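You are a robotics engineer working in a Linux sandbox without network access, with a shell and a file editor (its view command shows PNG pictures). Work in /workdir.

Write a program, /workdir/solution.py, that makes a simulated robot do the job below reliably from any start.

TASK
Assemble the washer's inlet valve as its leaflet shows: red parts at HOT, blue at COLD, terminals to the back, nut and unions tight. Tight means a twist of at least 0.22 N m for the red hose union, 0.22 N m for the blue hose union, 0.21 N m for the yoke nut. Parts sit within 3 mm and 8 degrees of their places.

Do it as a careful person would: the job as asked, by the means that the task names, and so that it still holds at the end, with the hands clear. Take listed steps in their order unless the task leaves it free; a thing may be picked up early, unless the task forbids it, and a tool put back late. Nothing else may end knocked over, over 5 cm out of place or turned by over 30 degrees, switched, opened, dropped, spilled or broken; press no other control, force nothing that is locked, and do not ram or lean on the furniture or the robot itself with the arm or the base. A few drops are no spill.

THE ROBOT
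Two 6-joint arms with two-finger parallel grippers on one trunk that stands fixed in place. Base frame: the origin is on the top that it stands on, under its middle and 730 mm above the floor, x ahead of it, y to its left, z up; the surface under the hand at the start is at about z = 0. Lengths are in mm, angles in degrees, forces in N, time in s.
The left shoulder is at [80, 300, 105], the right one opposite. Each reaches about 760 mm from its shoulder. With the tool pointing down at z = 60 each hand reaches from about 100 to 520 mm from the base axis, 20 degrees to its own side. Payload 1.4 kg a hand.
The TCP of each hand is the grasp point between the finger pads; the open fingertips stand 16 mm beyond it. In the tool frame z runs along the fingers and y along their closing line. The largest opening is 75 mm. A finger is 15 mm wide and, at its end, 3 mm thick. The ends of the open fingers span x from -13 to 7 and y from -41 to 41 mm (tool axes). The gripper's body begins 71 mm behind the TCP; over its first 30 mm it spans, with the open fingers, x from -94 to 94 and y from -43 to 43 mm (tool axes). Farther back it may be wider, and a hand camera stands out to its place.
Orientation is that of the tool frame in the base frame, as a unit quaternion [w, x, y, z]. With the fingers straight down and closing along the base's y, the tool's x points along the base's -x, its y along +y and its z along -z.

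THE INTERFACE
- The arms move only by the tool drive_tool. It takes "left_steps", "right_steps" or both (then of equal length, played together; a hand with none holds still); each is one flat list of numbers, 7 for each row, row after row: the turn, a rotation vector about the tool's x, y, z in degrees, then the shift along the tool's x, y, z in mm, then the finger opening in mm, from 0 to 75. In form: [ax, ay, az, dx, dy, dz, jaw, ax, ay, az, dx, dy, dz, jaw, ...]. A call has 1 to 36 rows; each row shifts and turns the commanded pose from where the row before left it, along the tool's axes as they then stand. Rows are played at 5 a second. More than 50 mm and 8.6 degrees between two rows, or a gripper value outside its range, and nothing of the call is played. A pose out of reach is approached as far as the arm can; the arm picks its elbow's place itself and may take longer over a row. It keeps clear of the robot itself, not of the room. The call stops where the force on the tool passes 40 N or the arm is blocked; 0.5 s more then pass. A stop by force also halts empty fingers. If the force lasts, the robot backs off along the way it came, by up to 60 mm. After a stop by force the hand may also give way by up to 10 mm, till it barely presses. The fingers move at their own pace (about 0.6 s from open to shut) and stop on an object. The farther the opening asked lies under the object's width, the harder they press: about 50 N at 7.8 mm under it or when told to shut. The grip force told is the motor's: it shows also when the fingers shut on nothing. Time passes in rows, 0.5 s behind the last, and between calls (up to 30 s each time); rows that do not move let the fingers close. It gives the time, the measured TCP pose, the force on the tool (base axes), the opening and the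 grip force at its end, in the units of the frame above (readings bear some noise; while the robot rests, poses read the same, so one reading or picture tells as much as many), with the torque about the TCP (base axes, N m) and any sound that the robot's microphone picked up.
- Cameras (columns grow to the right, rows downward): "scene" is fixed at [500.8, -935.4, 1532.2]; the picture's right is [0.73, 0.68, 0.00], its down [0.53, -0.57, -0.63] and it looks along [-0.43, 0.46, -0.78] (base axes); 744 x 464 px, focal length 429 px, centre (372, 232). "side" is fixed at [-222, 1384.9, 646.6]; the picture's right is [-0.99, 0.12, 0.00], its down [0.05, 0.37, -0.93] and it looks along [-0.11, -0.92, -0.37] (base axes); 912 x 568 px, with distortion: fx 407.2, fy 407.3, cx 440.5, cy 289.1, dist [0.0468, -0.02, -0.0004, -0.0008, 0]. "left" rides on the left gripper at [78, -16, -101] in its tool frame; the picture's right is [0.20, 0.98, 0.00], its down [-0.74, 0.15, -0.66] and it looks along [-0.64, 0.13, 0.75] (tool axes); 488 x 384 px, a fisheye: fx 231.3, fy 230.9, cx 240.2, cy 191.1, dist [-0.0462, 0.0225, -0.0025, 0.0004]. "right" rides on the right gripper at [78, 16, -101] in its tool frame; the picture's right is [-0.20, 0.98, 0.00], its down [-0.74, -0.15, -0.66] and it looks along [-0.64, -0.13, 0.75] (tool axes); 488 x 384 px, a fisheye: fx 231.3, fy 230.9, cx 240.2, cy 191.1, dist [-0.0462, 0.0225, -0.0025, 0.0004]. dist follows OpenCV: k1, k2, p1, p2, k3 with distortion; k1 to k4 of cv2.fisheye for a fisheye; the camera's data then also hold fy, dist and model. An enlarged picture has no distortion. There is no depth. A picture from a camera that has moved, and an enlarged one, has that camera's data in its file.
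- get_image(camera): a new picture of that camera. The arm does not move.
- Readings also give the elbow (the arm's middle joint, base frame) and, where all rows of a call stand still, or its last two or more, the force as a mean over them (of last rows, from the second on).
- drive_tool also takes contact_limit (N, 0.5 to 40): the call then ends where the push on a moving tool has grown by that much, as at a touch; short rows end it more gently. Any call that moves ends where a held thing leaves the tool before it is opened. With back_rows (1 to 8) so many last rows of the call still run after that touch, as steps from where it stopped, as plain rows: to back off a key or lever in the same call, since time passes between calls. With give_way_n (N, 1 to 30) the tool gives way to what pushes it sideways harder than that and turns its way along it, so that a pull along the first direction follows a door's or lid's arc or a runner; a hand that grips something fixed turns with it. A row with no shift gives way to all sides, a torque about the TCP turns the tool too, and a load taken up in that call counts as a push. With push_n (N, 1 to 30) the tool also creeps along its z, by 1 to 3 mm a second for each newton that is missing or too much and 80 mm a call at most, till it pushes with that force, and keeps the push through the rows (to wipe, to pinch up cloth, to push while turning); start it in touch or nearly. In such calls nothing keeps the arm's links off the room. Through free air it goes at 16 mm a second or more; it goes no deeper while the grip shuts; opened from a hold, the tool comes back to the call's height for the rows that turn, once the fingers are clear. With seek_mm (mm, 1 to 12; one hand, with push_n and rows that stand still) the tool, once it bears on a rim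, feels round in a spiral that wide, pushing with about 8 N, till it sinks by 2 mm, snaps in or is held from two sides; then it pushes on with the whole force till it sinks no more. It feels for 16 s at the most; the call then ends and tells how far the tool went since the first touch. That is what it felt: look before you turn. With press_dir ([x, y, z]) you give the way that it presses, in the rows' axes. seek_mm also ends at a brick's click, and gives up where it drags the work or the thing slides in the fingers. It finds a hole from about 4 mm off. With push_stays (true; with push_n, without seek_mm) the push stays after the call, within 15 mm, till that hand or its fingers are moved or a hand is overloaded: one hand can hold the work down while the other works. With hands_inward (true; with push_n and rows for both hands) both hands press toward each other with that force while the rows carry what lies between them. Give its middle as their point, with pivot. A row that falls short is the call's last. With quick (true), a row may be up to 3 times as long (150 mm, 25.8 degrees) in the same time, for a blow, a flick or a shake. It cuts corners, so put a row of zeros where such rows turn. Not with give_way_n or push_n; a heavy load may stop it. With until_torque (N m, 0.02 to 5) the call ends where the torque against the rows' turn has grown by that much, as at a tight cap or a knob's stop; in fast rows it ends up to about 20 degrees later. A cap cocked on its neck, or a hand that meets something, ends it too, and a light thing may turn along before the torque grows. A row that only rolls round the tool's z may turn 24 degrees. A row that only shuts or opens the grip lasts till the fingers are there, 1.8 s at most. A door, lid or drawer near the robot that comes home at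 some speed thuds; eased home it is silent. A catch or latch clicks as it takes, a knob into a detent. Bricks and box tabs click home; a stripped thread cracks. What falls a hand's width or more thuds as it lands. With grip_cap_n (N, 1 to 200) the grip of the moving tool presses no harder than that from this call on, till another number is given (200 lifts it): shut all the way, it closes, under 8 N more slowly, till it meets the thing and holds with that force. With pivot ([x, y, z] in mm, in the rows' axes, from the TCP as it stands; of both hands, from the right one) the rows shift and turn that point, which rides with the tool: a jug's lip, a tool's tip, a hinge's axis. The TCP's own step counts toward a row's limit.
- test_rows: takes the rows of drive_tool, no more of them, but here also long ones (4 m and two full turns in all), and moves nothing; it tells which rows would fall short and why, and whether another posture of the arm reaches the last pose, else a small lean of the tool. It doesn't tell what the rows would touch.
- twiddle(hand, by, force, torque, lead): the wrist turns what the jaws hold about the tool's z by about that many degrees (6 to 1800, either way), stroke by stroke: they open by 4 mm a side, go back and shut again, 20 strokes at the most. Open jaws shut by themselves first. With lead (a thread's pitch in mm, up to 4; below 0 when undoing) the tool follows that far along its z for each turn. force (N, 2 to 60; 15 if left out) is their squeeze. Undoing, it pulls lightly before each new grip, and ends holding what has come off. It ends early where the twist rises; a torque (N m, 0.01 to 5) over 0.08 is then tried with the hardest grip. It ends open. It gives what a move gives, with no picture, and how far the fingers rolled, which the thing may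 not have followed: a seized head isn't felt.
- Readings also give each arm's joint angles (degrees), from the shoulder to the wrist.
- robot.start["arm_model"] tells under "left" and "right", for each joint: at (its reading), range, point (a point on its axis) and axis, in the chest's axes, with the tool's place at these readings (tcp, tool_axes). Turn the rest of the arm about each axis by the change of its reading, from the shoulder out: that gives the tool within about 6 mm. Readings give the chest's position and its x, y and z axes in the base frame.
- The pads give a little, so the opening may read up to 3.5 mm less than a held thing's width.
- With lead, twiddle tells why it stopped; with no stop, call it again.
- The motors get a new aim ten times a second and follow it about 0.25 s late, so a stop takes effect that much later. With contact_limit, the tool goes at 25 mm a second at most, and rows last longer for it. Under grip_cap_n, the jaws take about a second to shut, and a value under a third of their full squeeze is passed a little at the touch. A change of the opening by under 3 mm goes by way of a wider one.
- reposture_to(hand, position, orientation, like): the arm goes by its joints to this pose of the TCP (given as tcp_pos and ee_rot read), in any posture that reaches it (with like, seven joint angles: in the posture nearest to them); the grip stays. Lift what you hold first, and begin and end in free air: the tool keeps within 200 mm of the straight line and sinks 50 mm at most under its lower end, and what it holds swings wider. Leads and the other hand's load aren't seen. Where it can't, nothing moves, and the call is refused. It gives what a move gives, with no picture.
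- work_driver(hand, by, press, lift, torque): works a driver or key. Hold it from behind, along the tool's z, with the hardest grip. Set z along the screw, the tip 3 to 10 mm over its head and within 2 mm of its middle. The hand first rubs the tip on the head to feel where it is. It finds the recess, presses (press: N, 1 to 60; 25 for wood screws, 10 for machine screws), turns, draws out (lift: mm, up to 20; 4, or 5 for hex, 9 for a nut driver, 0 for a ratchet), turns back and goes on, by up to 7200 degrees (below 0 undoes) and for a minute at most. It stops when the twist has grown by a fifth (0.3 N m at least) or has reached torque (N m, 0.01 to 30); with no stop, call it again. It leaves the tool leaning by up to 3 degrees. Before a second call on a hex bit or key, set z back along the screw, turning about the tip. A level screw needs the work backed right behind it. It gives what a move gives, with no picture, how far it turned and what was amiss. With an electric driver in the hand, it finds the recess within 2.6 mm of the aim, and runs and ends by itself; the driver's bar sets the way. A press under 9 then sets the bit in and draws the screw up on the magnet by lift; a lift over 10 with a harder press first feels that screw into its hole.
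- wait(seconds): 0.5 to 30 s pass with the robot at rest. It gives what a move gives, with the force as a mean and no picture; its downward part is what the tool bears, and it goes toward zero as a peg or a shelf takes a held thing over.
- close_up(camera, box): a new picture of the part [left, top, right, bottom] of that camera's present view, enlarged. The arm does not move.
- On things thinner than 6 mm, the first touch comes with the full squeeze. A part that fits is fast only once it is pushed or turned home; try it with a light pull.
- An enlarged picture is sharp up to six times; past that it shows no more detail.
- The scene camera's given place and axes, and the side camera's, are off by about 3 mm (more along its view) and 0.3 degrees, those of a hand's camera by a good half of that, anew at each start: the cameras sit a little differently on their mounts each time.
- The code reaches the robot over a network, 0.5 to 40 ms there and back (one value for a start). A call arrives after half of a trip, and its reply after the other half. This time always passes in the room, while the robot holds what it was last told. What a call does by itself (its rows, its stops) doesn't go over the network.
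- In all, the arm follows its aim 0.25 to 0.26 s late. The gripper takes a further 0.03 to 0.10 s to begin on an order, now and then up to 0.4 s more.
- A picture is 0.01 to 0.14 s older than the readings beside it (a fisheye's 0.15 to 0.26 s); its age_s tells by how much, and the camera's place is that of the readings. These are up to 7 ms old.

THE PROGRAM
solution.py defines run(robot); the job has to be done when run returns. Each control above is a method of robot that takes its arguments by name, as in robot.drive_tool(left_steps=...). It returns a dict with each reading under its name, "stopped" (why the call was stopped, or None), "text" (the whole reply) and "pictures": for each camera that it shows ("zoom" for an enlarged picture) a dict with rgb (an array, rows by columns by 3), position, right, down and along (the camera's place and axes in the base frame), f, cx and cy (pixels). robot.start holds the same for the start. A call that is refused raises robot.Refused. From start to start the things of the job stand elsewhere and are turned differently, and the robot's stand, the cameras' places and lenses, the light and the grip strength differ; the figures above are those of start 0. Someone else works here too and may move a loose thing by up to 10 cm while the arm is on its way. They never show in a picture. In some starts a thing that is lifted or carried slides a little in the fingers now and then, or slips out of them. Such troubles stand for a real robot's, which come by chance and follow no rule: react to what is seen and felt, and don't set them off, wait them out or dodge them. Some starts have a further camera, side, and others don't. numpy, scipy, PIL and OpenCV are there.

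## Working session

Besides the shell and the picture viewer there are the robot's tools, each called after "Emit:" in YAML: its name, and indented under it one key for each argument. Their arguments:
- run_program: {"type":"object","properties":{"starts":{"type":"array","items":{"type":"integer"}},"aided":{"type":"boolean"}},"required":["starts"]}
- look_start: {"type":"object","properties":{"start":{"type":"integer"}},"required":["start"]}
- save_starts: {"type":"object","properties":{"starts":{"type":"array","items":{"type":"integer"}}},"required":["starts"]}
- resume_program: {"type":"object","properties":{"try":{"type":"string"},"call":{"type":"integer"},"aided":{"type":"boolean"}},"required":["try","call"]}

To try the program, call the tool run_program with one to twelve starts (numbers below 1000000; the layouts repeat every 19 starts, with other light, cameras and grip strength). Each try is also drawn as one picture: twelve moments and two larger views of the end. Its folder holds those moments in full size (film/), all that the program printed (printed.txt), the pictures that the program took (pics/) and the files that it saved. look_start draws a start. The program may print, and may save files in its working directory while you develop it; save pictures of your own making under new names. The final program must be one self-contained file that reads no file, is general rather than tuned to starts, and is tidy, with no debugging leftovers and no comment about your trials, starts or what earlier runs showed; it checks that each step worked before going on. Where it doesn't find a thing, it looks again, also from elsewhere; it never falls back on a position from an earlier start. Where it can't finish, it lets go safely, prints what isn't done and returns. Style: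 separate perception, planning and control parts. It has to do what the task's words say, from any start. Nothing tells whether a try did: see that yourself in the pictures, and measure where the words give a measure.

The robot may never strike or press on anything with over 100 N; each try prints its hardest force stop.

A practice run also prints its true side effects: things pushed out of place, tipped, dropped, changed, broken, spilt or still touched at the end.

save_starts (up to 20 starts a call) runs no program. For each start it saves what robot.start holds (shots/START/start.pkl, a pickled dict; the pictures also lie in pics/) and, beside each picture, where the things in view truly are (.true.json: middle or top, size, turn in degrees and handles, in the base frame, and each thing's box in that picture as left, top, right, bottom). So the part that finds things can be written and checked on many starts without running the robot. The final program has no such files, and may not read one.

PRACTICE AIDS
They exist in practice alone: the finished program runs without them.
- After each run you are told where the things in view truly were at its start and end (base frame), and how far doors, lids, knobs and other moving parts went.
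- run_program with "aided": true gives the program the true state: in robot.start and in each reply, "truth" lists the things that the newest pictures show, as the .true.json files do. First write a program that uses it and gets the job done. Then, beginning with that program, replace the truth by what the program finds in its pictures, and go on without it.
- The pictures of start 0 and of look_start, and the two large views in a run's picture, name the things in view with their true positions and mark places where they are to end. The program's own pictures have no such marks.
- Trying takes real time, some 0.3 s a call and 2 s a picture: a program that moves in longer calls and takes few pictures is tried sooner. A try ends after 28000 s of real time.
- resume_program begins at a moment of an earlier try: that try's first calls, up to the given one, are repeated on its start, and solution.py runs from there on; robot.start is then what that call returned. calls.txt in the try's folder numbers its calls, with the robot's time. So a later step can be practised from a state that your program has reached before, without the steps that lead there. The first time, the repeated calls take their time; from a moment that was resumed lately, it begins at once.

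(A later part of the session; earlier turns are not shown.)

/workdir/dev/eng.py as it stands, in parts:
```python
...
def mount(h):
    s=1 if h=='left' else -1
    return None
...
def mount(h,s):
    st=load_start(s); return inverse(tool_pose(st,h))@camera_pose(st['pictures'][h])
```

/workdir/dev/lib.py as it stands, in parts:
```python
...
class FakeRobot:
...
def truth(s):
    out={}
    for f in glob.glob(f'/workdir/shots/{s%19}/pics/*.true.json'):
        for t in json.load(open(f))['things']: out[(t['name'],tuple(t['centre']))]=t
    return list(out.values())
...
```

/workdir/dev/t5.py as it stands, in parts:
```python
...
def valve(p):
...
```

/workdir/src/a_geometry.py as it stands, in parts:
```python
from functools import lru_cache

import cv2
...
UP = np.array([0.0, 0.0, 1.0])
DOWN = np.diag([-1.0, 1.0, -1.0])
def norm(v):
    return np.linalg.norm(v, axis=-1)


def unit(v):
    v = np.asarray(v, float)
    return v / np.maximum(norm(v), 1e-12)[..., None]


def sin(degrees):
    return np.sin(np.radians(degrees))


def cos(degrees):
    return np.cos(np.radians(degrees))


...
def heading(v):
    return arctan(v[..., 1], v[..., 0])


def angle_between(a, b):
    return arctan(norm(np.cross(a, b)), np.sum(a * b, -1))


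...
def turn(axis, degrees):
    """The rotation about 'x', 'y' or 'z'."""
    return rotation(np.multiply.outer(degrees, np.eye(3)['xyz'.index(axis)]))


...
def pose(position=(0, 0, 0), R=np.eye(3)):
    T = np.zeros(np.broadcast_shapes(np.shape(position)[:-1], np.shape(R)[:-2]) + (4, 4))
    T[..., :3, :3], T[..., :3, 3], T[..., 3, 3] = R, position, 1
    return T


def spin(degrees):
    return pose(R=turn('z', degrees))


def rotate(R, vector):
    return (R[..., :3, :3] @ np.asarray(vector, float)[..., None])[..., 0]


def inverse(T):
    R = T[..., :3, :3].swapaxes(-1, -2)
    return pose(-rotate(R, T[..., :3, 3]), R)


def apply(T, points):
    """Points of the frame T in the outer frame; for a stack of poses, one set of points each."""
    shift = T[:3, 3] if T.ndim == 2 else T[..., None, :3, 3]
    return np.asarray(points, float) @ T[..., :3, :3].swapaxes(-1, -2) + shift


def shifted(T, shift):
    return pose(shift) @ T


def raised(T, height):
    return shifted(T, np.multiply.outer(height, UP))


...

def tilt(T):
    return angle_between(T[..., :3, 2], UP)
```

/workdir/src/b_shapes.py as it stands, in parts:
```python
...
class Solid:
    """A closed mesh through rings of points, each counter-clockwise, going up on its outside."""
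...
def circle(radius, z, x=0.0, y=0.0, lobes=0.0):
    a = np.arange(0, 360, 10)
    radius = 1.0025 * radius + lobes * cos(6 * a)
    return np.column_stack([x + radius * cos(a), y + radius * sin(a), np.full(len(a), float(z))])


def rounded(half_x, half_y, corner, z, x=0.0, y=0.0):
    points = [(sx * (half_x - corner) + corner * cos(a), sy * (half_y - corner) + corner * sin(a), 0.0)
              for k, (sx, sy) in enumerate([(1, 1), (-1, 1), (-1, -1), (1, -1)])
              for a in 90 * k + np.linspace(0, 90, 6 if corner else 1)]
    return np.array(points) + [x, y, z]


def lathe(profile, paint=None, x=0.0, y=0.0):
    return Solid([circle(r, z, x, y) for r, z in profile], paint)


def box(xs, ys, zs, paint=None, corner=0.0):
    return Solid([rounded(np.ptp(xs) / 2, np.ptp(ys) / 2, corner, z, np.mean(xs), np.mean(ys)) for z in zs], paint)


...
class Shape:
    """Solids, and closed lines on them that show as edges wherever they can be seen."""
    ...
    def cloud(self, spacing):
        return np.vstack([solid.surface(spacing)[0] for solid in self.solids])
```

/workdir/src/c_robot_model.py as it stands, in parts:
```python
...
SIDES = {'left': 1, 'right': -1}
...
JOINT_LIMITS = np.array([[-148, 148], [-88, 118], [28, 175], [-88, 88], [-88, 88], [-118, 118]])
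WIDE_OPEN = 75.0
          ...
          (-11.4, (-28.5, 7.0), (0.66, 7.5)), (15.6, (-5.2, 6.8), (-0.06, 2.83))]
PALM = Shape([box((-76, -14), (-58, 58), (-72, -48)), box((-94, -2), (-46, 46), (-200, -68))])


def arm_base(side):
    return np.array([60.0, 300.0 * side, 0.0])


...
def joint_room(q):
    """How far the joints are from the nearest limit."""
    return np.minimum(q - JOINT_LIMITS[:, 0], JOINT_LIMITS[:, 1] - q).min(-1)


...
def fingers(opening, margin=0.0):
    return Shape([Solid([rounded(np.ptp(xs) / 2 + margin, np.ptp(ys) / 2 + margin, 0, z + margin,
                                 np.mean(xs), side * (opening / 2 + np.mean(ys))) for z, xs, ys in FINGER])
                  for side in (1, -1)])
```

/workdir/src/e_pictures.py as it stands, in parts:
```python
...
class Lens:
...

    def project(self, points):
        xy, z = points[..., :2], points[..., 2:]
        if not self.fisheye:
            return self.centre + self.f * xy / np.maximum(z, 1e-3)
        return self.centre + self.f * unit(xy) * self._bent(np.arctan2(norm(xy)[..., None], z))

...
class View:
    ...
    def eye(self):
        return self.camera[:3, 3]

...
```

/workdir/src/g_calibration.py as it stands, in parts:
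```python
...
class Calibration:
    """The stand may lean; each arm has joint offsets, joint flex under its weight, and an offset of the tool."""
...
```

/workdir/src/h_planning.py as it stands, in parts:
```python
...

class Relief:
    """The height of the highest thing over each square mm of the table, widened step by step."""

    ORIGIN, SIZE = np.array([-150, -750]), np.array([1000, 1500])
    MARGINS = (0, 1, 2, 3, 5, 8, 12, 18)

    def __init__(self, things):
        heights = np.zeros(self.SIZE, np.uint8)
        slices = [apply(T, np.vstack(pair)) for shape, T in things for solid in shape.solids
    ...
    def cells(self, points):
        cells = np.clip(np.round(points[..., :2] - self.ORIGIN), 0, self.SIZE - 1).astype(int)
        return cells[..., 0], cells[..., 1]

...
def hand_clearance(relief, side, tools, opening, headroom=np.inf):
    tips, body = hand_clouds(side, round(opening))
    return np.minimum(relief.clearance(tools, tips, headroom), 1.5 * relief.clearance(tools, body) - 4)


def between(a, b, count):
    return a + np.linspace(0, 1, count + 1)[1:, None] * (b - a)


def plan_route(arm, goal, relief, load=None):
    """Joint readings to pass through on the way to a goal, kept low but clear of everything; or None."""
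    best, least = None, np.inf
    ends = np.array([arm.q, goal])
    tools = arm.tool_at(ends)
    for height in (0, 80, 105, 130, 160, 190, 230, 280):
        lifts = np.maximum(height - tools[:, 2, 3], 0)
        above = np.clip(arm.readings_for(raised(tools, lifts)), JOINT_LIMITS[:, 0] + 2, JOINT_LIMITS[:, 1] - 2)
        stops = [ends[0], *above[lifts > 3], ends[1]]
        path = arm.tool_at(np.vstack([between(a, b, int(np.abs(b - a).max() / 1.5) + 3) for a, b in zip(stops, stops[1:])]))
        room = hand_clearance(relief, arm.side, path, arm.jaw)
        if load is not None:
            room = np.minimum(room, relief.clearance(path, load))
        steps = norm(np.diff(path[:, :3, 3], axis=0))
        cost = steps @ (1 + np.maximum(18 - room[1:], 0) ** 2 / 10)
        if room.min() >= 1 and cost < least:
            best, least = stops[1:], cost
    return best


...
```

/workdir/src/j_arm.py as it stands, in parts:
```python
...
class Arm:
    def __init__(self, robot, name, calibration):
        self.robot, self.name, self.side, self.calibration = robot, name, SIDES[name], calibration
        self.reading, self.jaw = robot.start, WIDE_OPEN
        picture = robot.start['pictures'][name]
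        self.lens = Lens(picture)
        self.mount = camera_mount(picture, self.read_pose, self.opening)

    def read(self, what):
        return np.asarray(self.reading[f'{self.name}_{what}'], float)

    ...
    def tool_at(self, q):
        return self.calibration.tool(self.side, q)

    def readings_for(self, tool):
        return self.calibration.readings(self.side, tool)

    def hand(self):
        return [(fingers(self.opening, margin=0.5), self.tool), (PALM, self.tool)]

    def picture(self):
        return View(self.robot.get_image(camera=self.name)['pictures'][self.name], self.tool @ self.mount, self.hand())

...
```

View /tmp/m1.png

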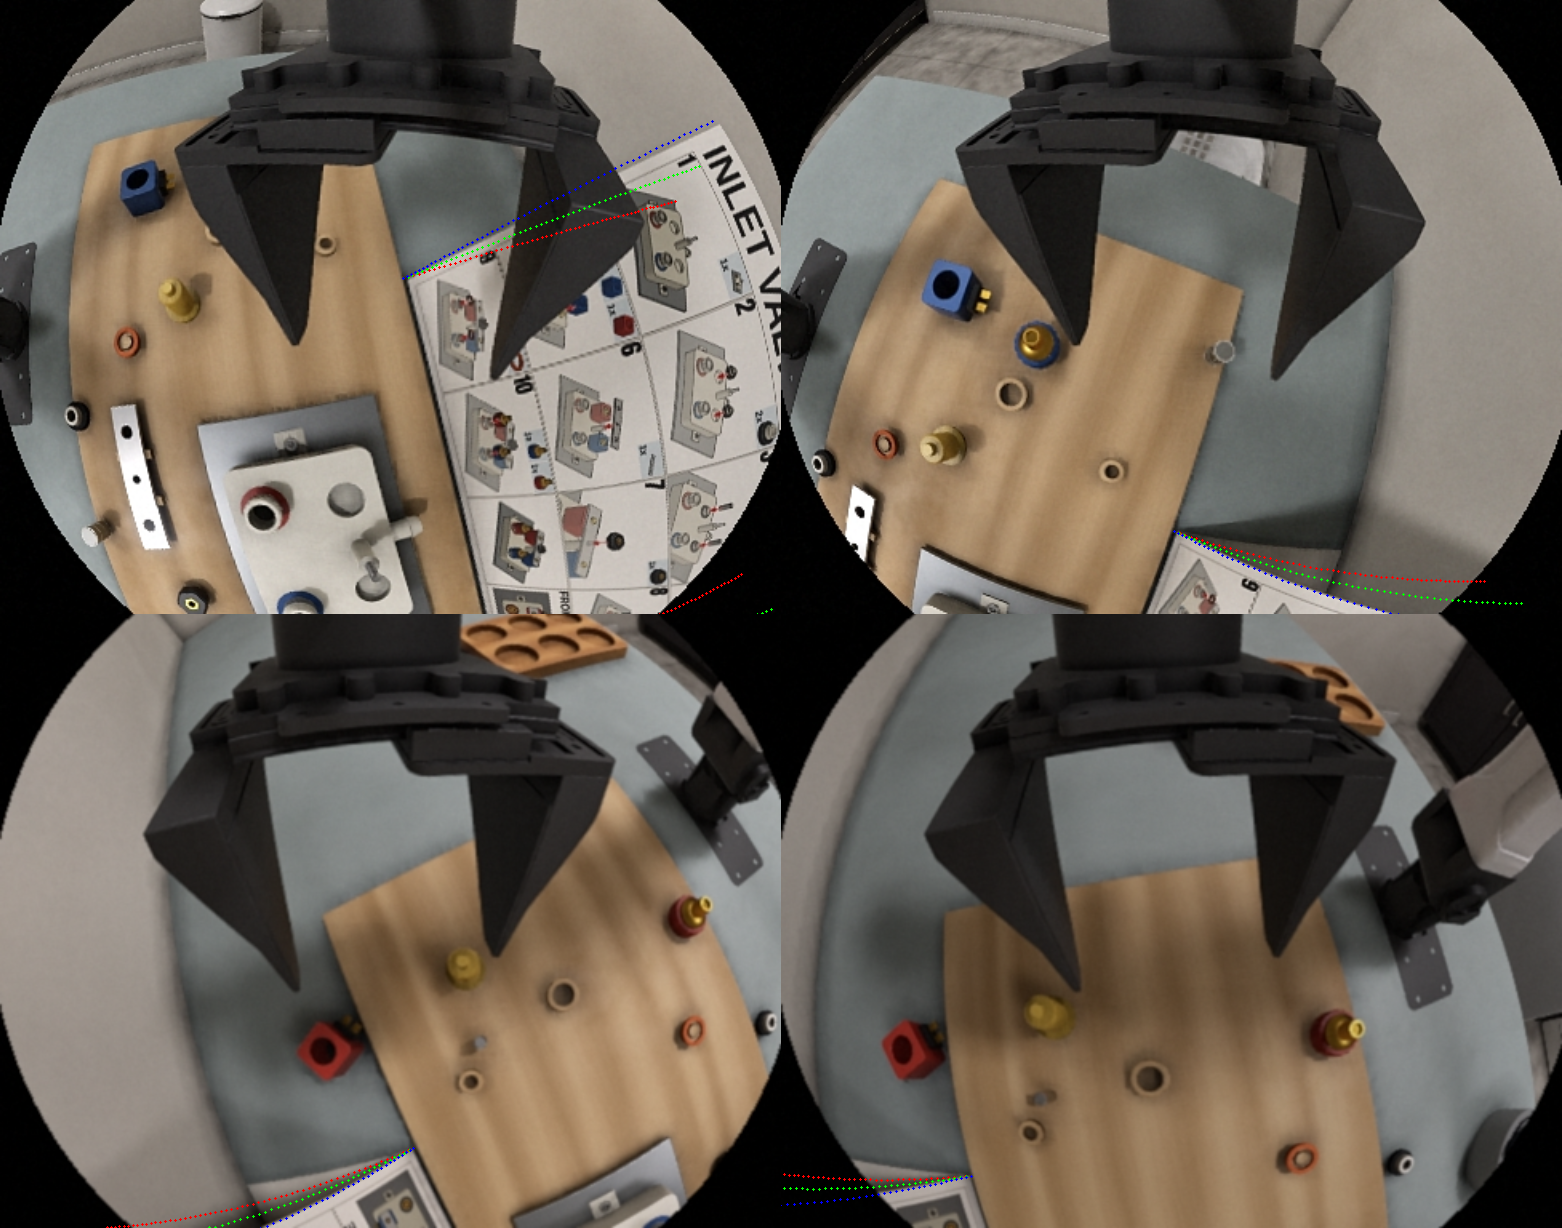

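View /tmp/m.png

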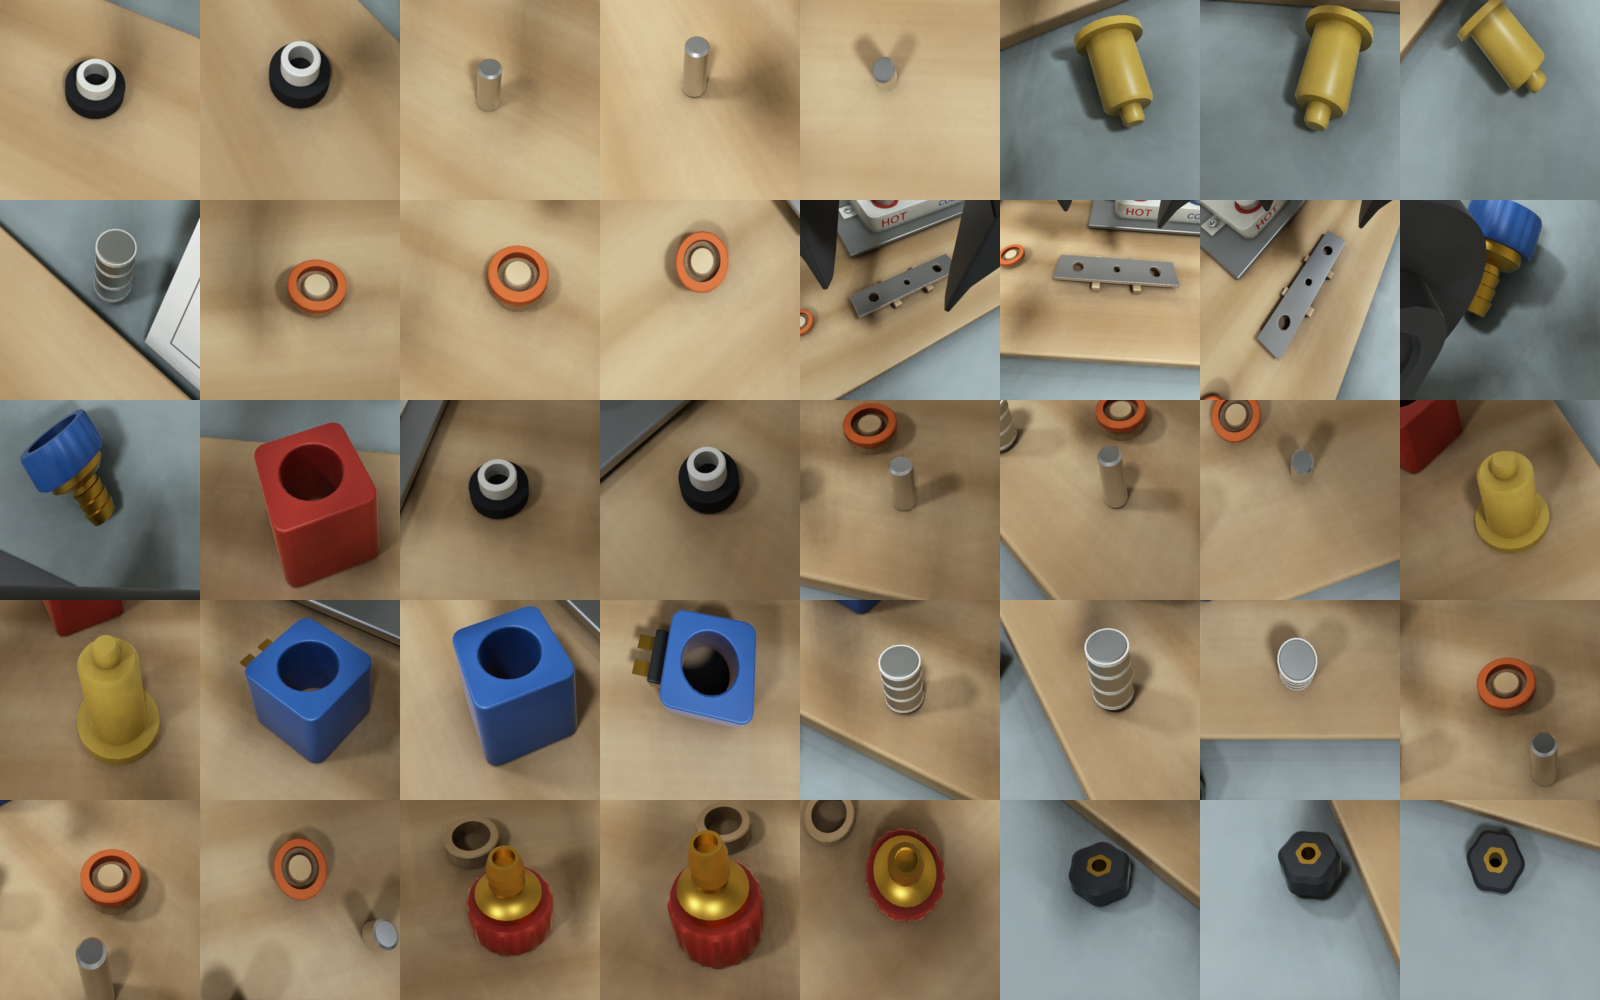

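```bash
cd /workdir; export OMP_NUM_THREADS=1 OPENBLAS_NUM_THREADS=1
python3 - <<'E'
p='/workdir/src/a_geometry.py';s=open(p).read()
s=s.replace("from functools import lru_cache\n","from collections import namedtuple\nfrom copy import copy\nfrom functools import lru_cache\n")
s=s.replace('''def tilt(T):
    return angle_between(T[..., :3, 2], UP)
''','''def tilt(T):
    return angle_between(T[..., :3, 2], UP)


def grid(*ranges):
    return [values.ravel() for values in np.meshgrid(*ranges)]


def hand_axes(yaw, lean, cant=0.0):
    """The tool pointing down, leant towards a heading and canted about that heading."""
    return turn('z', yaw) @ turn('y', -np.asarray(lean)) @ turn('x', cant) @ DOWN
''')
open(p,'w').write(s)
p='/workdir/src/c_robot_model.py';s=open(p).read()
s=s.replace('''PALM = Shape(''','''FINGERTIP, FINGERTIP_HALF_WIDTH = np.array([0.8, 0.0, 15.6]), 6.0
PALM = Shape(''')
s=s.replace('''def arm_base(side):''','''STAND = Shape([lathe([(56, 0), (56, 250)])]
              + [solid for y in (300, -300) for solid in (box((24, 96), (y - 100, y + 100), (0, 4)),
                                                          lathe([(42, 0), (42, 60), (56, 60), (56, 150)], x=60, y=y))])


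def arm_base(side):''')
s=s.replace("box((-94, -2), (-46, 46), (-200, -68))])\n\n\nSTAND","box((-94, -2), (-46, 46), (-200, -68))])\nSTAND")
open(p,'w').write(s)
p='/workdir/src/e_pictures.py';s=open(p).read()
s=s.replace('''    def project(self, points):
        return self.lens.project(apply(inverse(self.camera), points))
''','''    def behind(self, blockers):
        view = copy(self)
        view.blockers = self.blockers + blockers
        return view

    def project(self, points):
        return self.lens.project(apply(inverse(self.camera), points))
''')
open(p,'w').write(s)
E
cat > src/d_catalogue.py <<'E'
# =============================================================================
# Models: the valve on its board, the parts, and the steps of the leaflet
# =============================================================================

# The valve's frame lies in the middle of its top face: x to the back, y towards HOT.
VALVE_TOP, BOARD_TOP = 47.0, 12.0
SOCKET_X, SOCKET_Y, INLET_X, INLET_Y, INLET_TOP, STUD_TOP = 30.0, 40.0, -30.0, 45.0, 22.66, 60.7
HOT, COLD = 1, -1

VALVE = Shape(
    [box((-56, 56), (-77.9, 77.9), (-25.4, 0.1), corner=9.9), box((-74.2, 74.2), (-114.4, 114.4), (-27.45, -26.85)),
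     lathe([(6.85, 0), (6.85, 37.6), (2.9, 37.6), (2.9, STUD_TOP)], x=SOCKET_X)]
    + [lathe([(12.37, 0.87), (12.37, 10.4), (13.19, 11.4), (13.19, 21.55), (12.07, INLET_TOP)], x=INLET_X, y=y)
       for y in (INLET_Y, -INLET_Y)],
    [line for side in (HOT, COLD) for line in (circle(13.73, 0, SOCKET_X, side * SOCKET_Y),
                                               circle(18, 0.87, INLET_X, side * INLET_Y),
                                               circle(9.65, INLET_TOP, INLET_X, side * INLET_Y))])
BOARD = Shape([box((-207, 122), (-440, 440), (-47, -35))]
              + [box((-159, -121), (y - 3.5, y + 3.5), (-35, -27)) for y in (55, 96)]
              + [lathe([(r, -35), (r, z)], x=x, y=side * y) for side in (1, -1)
                 for x, y, r, z in ((59, 250, 10.5, -27), (-37, 281, 13.5, -27), (-130, 193, 12.5, -27))])
LEAFLET = Shape([Solid([rounded(150 - 0.3 * z, 213, 0, z - 40, 277 + 0.3 * z) for z in range(0, 300, 20)])])

# Where the fingers may take a part: a span along its axis, its width there, the headings of the
# tool and its greatest lean from the axis, and the squeeze in N.
Hold = namedtuple('Hold', 'low high width headings lean squeeze', defaults=((0,), 180, 30))


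class Kind:
    """A kind of part; its frame lies in the middle of its foot. It looks alike after each period."""

    def __init__(self, name, solids, lines, holds, period=15):
        self.name, self.shape, self.period = name, Shape(solids, lines), period
        self.height, self.cloud = self.shape.vertices[:, 2].max(), self.shape.cloud(3)
        self.holds, grips = [], []
        for hold in holds:
            yaw, lean = grid(hold.headings, [lean for lean in range(-175, 181, 5) if abs(lean) <= hold.lean])
            slack = (hold.high - hold.low) / 2 - FINGERTIP_HALF_WIDTH * np.abs(sin(lean))
            z = (hold.low + hold.high) / 2 - slack * np.clip(2 * cos(lean), -1, 1)
            tips = rotate(turn('z', yaw), np.c_[3.5 * sin(lean), 0 * z, z])
            grips += list(pose(tips, hand_axes(yaw, lean)) @ pose(-FINGERTIP))
            self.holds += [hold] * len(z)
        self.grips = np.array(grips)


DIAPHRAGM = Kind('diaphragm',
                 [lathe([(12.92, 0), (12.92, 7.4)], 'black'),
                  lathe([(8.25, 7.4), (8.25, 14.5), (7.75, 15), (5.32, 15), (5.32, 7.4)], 'white')],
                 [circle(8.25, 7.4), circle(5.32, 15), circle(5.32, 7.4)],
                 [Hold(8.6, 15, 16.5, lean=35), Hold(1, 12, 25.8)])
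PLUNGER = Kind('plunger', [lathe([(4.2, 0), (5, 0.8), (5, 27.2), (4.2, 28)], 'steel')], [circle(5, 27.2)],
               [Hold(14, 27, 10)])
GUIDE = Kind('plunger guide',
             [lathe([(16.3, 0), (16.3, 4.1), (11.2, 4.1), (11.2, 36.8), (10.2, 38.8), (4.8, 38.8), (4.8, 44.4), (3.8, 47)], 'yellow')],
             [circle(16.3, 4.1), circle(10.2, 38.8)], [Hold(18, 36, 22.4)])
YOKE = Kind('coil yoke', [box((-12.9, 12.9), (-61.7, 61.7), (3.7, 4), 'steel')],
            [circle(5.45, 4, 0, 39.8), circle(5.45, 4, 0, -39.8), circle(3.4, 4)],
            [Hold(-3, 4, 26, (90,), 50)], period=180)
NUT = Kind('yoke nut',
           [Solid([circle(8, 0), circle(8, 6), circle(13.55, 6, lobes=0.75), circle(13.55, 15.4, lobes=0.75),
                   circle(11.9, 17.1, lobes=0.75)], 'black')],
           [circle(5.55, 17.1, lobes=0.35), circle(3.2, 17.1)], [Hold(6, 16, 25.6)], period=60)
STRAINER = Kind('strainer',
                [lathe([(7.9, 0), (7.9, 31)], 'steel')]
                + [lathe([(8.53, z), (8.53, z + 1.4)], 'white') for z in (0.5, 10, 19.5, 29)],
                [circle(7.9, z) for z in (1.9, 11.4, 20.9, 31)], [Hold(18, 30, 17)])
WASHER = Kind('hose washer', [lathe([(8.7, 0), (12.5, 0), (12.5, 3), (12, 3.5), (8.7, 3.5), (8.7, 0.01)], 'orange')],
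              [circle(8.7, 3.5), circle(8.7, 0.02)], [Hold(0.3, 3.5, 25, lean=20, squeeze=3)])
COILS, UNIONS = {}, {}
for _side, _colour in ((HOT, 'red'), (COLD, 'blue')):
    COILS[_side] = Kind(f'{_colour} coil',
                        [Solid([rounded(19 - d, 19 - d, 5 - d, z) for d, z in ((0.5, 0), (0, 0.5), (0, 33.2), (0.5, 33.7))], _colour),
                         box((19, 25.4), (-10.1, 10.1), (14, 26), 'black'), box((25.4, 34), (-8.5, 8.5), (19.5, 20.5))],
                        [circle(11.9, 33.7), rounded(18.8, 18.8, 5, 33.6)], [Hold(18, 30, 38, (0, 180))], period=360)
    UNIONS[_side] = Kind(f'{_colour} hose union',
                         [lathe([(18, 0), (18, 15.2), (16, 17.7)], _colour),
                          lathe([(13.75, 17.7), (13.75, 21.2), (6.1, 24.3), (7.3, 26.3), (7.3, 39), (6, 45.5)], 'brass')],
                         [circle(13.75, 21.2), circle(4.45, 45.5), circle(14.2, 0)], [Hold(3, 15, 36)])
KINDS = [DIAPHRAGM, PLUNGER, GUIDE, YOKE, NUT, STRAINER, WASHER, *COILS.values(), *UNIONS.values()]

# A step: the part's seat on the valve, how far over the seat it first meets what it goes onto,
# the kind of that (None for the valve itself), and the twist that makes it tight.
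Step = namedtuple('Step', 'kind seat entry onto twist', defaults=(None, 0.0))
SOCKETS = {side: pose([SOCKET_X, side * SOCKET_Y, 0]) for side in (HOT, COLD)}
INLETS = {side: pose([INLET_X, side * INLET_Y, 0]) for side in (HOT, COLD)}
STEPS = [*(Step(DIAPHRAGM, raised(T, -7), 7) for T in SOCKETS.values()),
         *(Step(PLUNGER, raised(T, 0.4), 7.6, DIAPHRAGM) for T in SOCKETS.values()),
         *(Step(GUIDE, T, 28.4, PLUNGER) for T in SOCKETS.values()),
         *(Step(COILS[side], raised(T, 4), 42, GUIDE) for side, T in SOCKETS.items()),
         Step(YOKE, pose([SOCKET_X, 0, 38]), STUD_TOP - 38),
         Step(NUT, pose([SOCKET_X, 0, 42]), STUD_TOP - 42, twist=0.21),
         *(Step(STRAINER, raised(T, -9), INLET_TOP + 9) for T in INLETS.values()),
         *(Step(WASHER, raised(T, INLET_TOP), 0) for T in INLETS.values()),
         *(Step(UNIONS[side], raised(T, 10), INLET_TOP + 3.5 - 10, twist=0.22) for side, T in INLETS.items())]


class Thing:
    """A part that has been found; step is the one it was fitted in, if any."""

    def __init__(self, kind, T):
        self.kind, self.pose, self.step = kind, T, None

    @property
    def middle(self):
        return apply(self.pose, self.kind.shape.middle)


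class Bench:
    """What is known to stand on the table."""

    def __init__(self, valve):
        self.valve, self.things = valve, []

    def fixtures(self):
        return [(STAND, np.eye(4)), (VALVE, self.valve), (BOARD, self.valve), (LEAFLET, self.valve)]

    def shapes(self, without=None):
        return self.fixtures() + [(thing.kind.shape, thing.pose) for thing in self.things if thing is not without]

    def loose(self, kind):
        return [thing for thing in self.things if thing.kind is kind and thing.step is None]

    def fitted(self, kind, seat):
        """The part of this kind that was fitted over or under a seat."""
        for thing in self.things:
            if thing.kind is kind and thing.step and norm((thing.step.seat - seat)[:2, 3]) < 1:
                return thing


E
python3 - <<'E'
p='/workdir/src/h_planning.py';s=open(p).read()
a=s.index('def plan_route');
s=s[:a]+'''def plan_route(arm, goal, relief):
    """Joint readings to pass through on the way to a goal, over all loose parts but no higher than needed; or None."""
    best, least = None, np.inf
    ends = np.array([arm.q, goal])
    tools = arm.tool_at(ends)
    load = np.vstack([fingers(arm.jaw).vertices, arm.load_cloud()])
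    lowest = apply(tools, load)[..., 2].min(1)
    for height in (0, *(TALLEST_LOOSE + np.array([8, 25, 45, 70, 100, 140]))):
        lifts = np.maximum(height - lowest, 0)
        above = np.clip(arm.readings_for(raised(tools, lifts)), JOINT_LIMITS[:, 0] + 2, JOINT_LIMITS[:, 1] - 2)
        stops = [ends[0], *above[lifts > 1], ends[1]]
        path = arm.tool_at(np.vstack([between(a, b, int(np.abs(b - a).max() / 1.5) + 3) for a, b in zip(stops, stops[1:])]))
        room = np.minimum(hand_clearance(relief, arm.side, path, arm.jaw), relief.clearance(path, load))
        under_way = norm(path[:, None, :2, 3] - tools[:, :2, 3]).min(1) > 20
        room[under_way & (apply(path, load)[..., 2].min(1) < TALLEST_LOOSE)] = -1
        cost = norm(np.diff(path[:, :3, 3], axis=0)) @ (1 + np.maximum(18 - room[1:], 0) ** 2 / 10)
        if room.min() >= 1 and cost < least:
            best, least = stops[1:], cost
    return best


def lookouts(arm, point, distances, rolls, leans, cants=(0,)):
    """Tool poses whose camera has a point in the free part of its picture."""
    distance, roll, lean, cant = grid(distances, rolls, leans, cants)
    R = hand_axes(heading(point - arm_base(arm.side)) + roll, lean, cant)
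    sight = arm.mount[:3, 3] + np.outer(distance, unit([-0.45, 0.1 * arm.side, 0.9]))
    return pose(point - rotate(R, sight), R)


def usable(arm, tools, relief, margin=12):
    """Which tool poses are within reach and clear of everything."""
    good = (joint_room(arm.readings_for(tools)) > 3) & (tools[:, 2, 3] > TALLEST_LOOSE + 35)
    if good.any():
        good[good] = hand_clearance(relief, arm.side, tools[good], arm.jaw) >= margin
    return good


'''
s=s.replace('''class Relief:''','''TALLEST_LOOSE = 62.0


class Relief:''')
open(p,'w').write(s)
E
cat > src/i_transfers.py <<'E'
# =============================================================================
# Planning: which arm takes a part how, and where to
# =============================================================================

JAW_PLAY = 7.0
SPINS = np.arange(0, 360, 15)

# The tool's pose in the part's frame, and where the part is to go: onto its seat, or onto the board.
Transfer = namedtuple('Transfer', 'arm hold grip goal final')


def backed_off(tools, distance):
    """Tool poses drawn up along the planes of their finger pads."""
    closing = tools[..., :3, 1]
    return shifted(tools, distance * unit(UP - closing * closing[..., 2:]))


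def efforts(arm, kind, T, spins, relief, lift):
    """For each grip and each spin of a part at a pose: how awkward it is to hold it there and to rise from there."""
    tools = T @ spin(spins) @ kind.grips[:, None]
    lean = 180 - tilt(tools)
    good = (lean < 48) & (np.abs(tools[..., 2, 1]) < sin(30))
    room, clearance = np.zeros(good.shape), np.zeros(good.shape)
    room[good] = joint_room(arm.readings_for(np.array([tools[good], backed_off(tools[good], lift)]))).min(0)
    for hold in set(kind.holds):
        chosen = (room > 2) & np.array([other is hold for other in kind.holds])[:, None]
        if chosen.any():
            clearance[chosen] = hand_clearance(relief, arm.side, tools[chosen], hold.width + JAW_PLAY, headroom=-0.5)
    with np.errstate(divide='ignore'):
        return 20 / np.maximum(room - 2, 0) + 6 / np.maximum(clearance - 0.5, 0) + (lean / 20) ** 2


def best_spin(arm, kind, T, spins, relief, lift):
    """For each grip, the least effort among some spins, and the spin that gives it."""
    costs = efforts(arm, kind, T, spins, relief, lift)
    return costs.min(1), spins[costs.argmin(1)]


def free_spots(bench, relief, count):
    """Poses on bare board that both arms reach, with the most room around them."""
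    x, y = grid(np.arange(-190, 0, 6.0), np.arange(-260, 261, 6.0))
    points = apply(bench.valve, np.c_[x, y, np.full(len(x), BOARD_TOP - VALVE_TOP)])
    bare = np.uint8(relief.levels[0] == BOARD_TOP)
    room = cv2.distanceTransform(bare, cv2.DIST_L2, 3)[relief.cells(points)]
    reach = np.max([norm(points - arm_base(side)) for side in SIDES.values()], 0)
    merit, spots = np.minimum(room, 45) - 0.1 * np.maximum(reach - 400, 0), []
    for _ in range(count):
        spots.append(points[np.argmax(merit)])
        merit[norm(points - spots[-1]) < 50] = -np.inf
    return pose(np.array(spots))


def plan_transfer(arms, bench, part, step, relief):
    """The easiest way to a part's seat, or else to a spot on the board from which there is one."""
    kind, seat = part.kind, bench.valve @ step.seat
    alike = SPINS[SPINS % kind.period == 0]
    picks = {arm: best_spin(arm, kind, part.pose, alike, relief, 40) for arm in arms}
    seatings = {arm: best_spin(arm, kind, seat, SPINS if step.twist else alike, relief, step.entry + 8) for arm in arms}
    options = []

    def offer(arm, costs, goals, final):
        i = np.argmin(costs)
        picked = spin(picks[arm][1][i])
        options.append((costs[i], Transfer(arm, kind.holds[i], picked @ kind.grips[i], goals[i] @ inverse(picked), final)))

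    for arm in arms:
        offer(arm, picks[arm][0] + seatings[arm][0], seat @ spin(seatings[arm][1]), True)
    if min(cost for cost, _ in options) > 10:
        for spot in free_spots(bench, relief, 2):
            stays = {arm: efforts(arm, kind, spot, SPINS, relief, 40) for arm in arms}
            onward = np.min([stays[arm] + seatings[arm][0][:, None] for arm in arms], (0, 1))
            onward = np.tile(onward.reshape(len(alike), -1).min(0), len(alike))
            for arm in arms:
                costs = picks[arm][0][:, None] + stays[arm] + onward + 4
                offer(arm, costs.min(1), spot @ spin(SPINS[costs.argmin(1)]), False)
    cost, transfer = min(options, key=lambda option: option[0])
    return transfer if np.isfinite(cost) else None


E
python3 - <<'E'
p='/workdir/src/j_arm.py';s=open(p).read()
s=s.replace("self.reading, self.jaw = robot.start, WIDE_OPEN","self.reading, self.jaw, self.load = robot.start, WIDE_OPEN, None")
s=s.replace('''    def hand(self):''','''    def load_cloud(self):
        """Points on the part in the hand, in the tool frame."""
        return np.zeros((0, 3)) if self.load is None else apply(self.load_pose, self.load.kind.cloud)

    def hand(self):''')
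open(p,'w').write(s)
E
cat > dev/p1.py <<'E'
from lib import *
def kind_named(n): return [k for k in KINDS if k.name==n][0]
def truth_pose(t):
    k=t['name'];R=turn('z',t['yaw']+90) if 'coil' in k else turn('z',t['yaw'])
    c=np.array(t['centre'],float)-(R@[7.5,0,0] if k.endswith('coil') else 0);c[2]=t['foot_top_z'][0]
    return pose(c,R)
cal=Calibration();arms=[Arm(FakeRobot(0),h,cal) for h in SIDES]
for s in map(int,sys.argv[1:]):
    tr=truth(s);v=[t for t in tr if 'valve' in t['name']][0]
    b=Bench(pose([v['centre'][0]-3.4,v['centre'][1],VALVE_TOP]))
    b.things=[Thing(kind_named(t['name']),truth_pose(t)) for t in tr if 'valve' not in t['name']]
    print('start',s,b.valve[:2,3],len(b.things))
    for step in STEPS:
        seat=b.valve@step.seat;c=b.loose(step.kind)
        if not c: print('none',step.kind.name);continue
        part=min(c,key=lambda t:norm(t.middle-seat[:3,3]-[0,step.seat[1,3]*5,0]))
        for k in range(3):
            t0=time.time();rel=Relief(b.shapes(part));tr_=plan_transfer(arms,b,part,step,rel)
            if tr_ is None: print('   NO PLAN',step.kind.name,part.pose[:3,3]);break
            a=tr_.arm;q0=a.readings_for(part.pose@tr_.grip);q1=a.readings_for(tr_.goal@tr_.grip)
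            print('  %-16s %-5s final %d lean %3.0f'%(step.kind.name,a.name,tr_.final,180-tilt(tr_.grip)),q0.round(),q1.round(),'clr',hand_clearance(rel,a.side,(tr_.goal@tr_.grip)[None],tr_.hold.width+JAW_PLAY,-.5),'' if tr_.final else tr_.goal[:2,3].round(),'%.1fs'%(time.time()-t0))
            part.pose=tr_.goal
            if tr_.final: break
        part.pose,part.step=seat,step
E
cd dev; python3 p1.py 5 12 4 16
```

```text
start 5 [368.6  70. ] 15
  diaphragm        left  final 1 lean   0 [-32. -16. 139.  57.  -0. -32.] [-23.  25.  88.  67.  -0. -98.] clr [18.]  0.1s
  diaphragm        left  final 1 lean  10 [-76.  25.  95.  58. -10. -83.] [-39.  37.  67.  66.   4.  21.] clr [12.]  0.1s
  plunger          left  final 1 lean  10 [ 31.   8. 114.  48.   1.   4.] [-28.  26.  82.  63.  -5. -28.] clr [12.]  0.0s
  plunger          right final 1 lean  15 [ 15.  17. 103.  45.  -2.  -7.] [44. 44. 54. 69.  7. 29.] clr [12.]  0.0s
  plunger guide    left  final 1 lean  10 [ -3.  -5. 127.  48.   1.   4.] [-28.  26.  81.  64.  -5. -28.] clr [8.]  0.0s
  plunger guide    right final 1 lean  20 [  6.   7. 115.  38.  -1.  -2.] [45. 38. 64. 61. 10. 29.] clr [8.]  0.0s
  red coil         right final 0 lean  15 [  6.  42.  66.  57.  -6. -22.] [ 57.  -1. 123.  45.  -8. -32.] clr [18.] [209. -70.] 0.2s
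  red coil         left  final 1 lean  20 [-67.  21.  98.  43.   8.  22.] [-31.  17.  93.  52. -10. -29.] clr [5.]  0.0s
  blue coil        left  final 1 lean  20 [ 31. -18. 137.  42.   8.  24.] [-40.  29.  77.  59. -13. -38.] clr [3.]  0.0s
  coil yoke        left  final 1 lean  15 [-42.  -9. 133.  46.  11.  47.] [-34.  28.  74.  69.  13.  55.] clr [8.]  0.0s
  yoke nut         left  final 1 lean  15 [-56.  11. 113.  43.  -6. -24.] [-34.  26.  75.  64.  -1.  -4.] clr [8.]  0.0s
   NO PLAN strainer [481. 439.  12.]
   NO PLAN strainer [173. 100.  12.]
  hose washer      left  final 1 lean   5 [ -9. -12. 135.  52.  -2. -24.] [-32.  19.  91.  66.  -1. -17.] clr [18.]  0.0s
none hose washer
  red hose union   right final 1 lean  20 [ 29. -31. 148.  50. -16. -49.] [56. 44. 54. 61. -1. -4.] clr [5.]  0.1s
  blue hose union  left  final 1 lean  10 [ 20.   9. 116.  47.  -6. -38.] [-45.  27.  81.  62.   0.   0.] clr [5.]  0.1sTraceback (most recent call last):
  File "/workdir/dev/p1.py", line 9, in <module>
    tr=truth(s);v=[t for t in tr if 'valve' in t['name']][0]
                  ~~~~~~~~~~~~~~~~~~~~~~~~~~~~~~~~~~~~~~~^^^
IndexError: list index out of range
```

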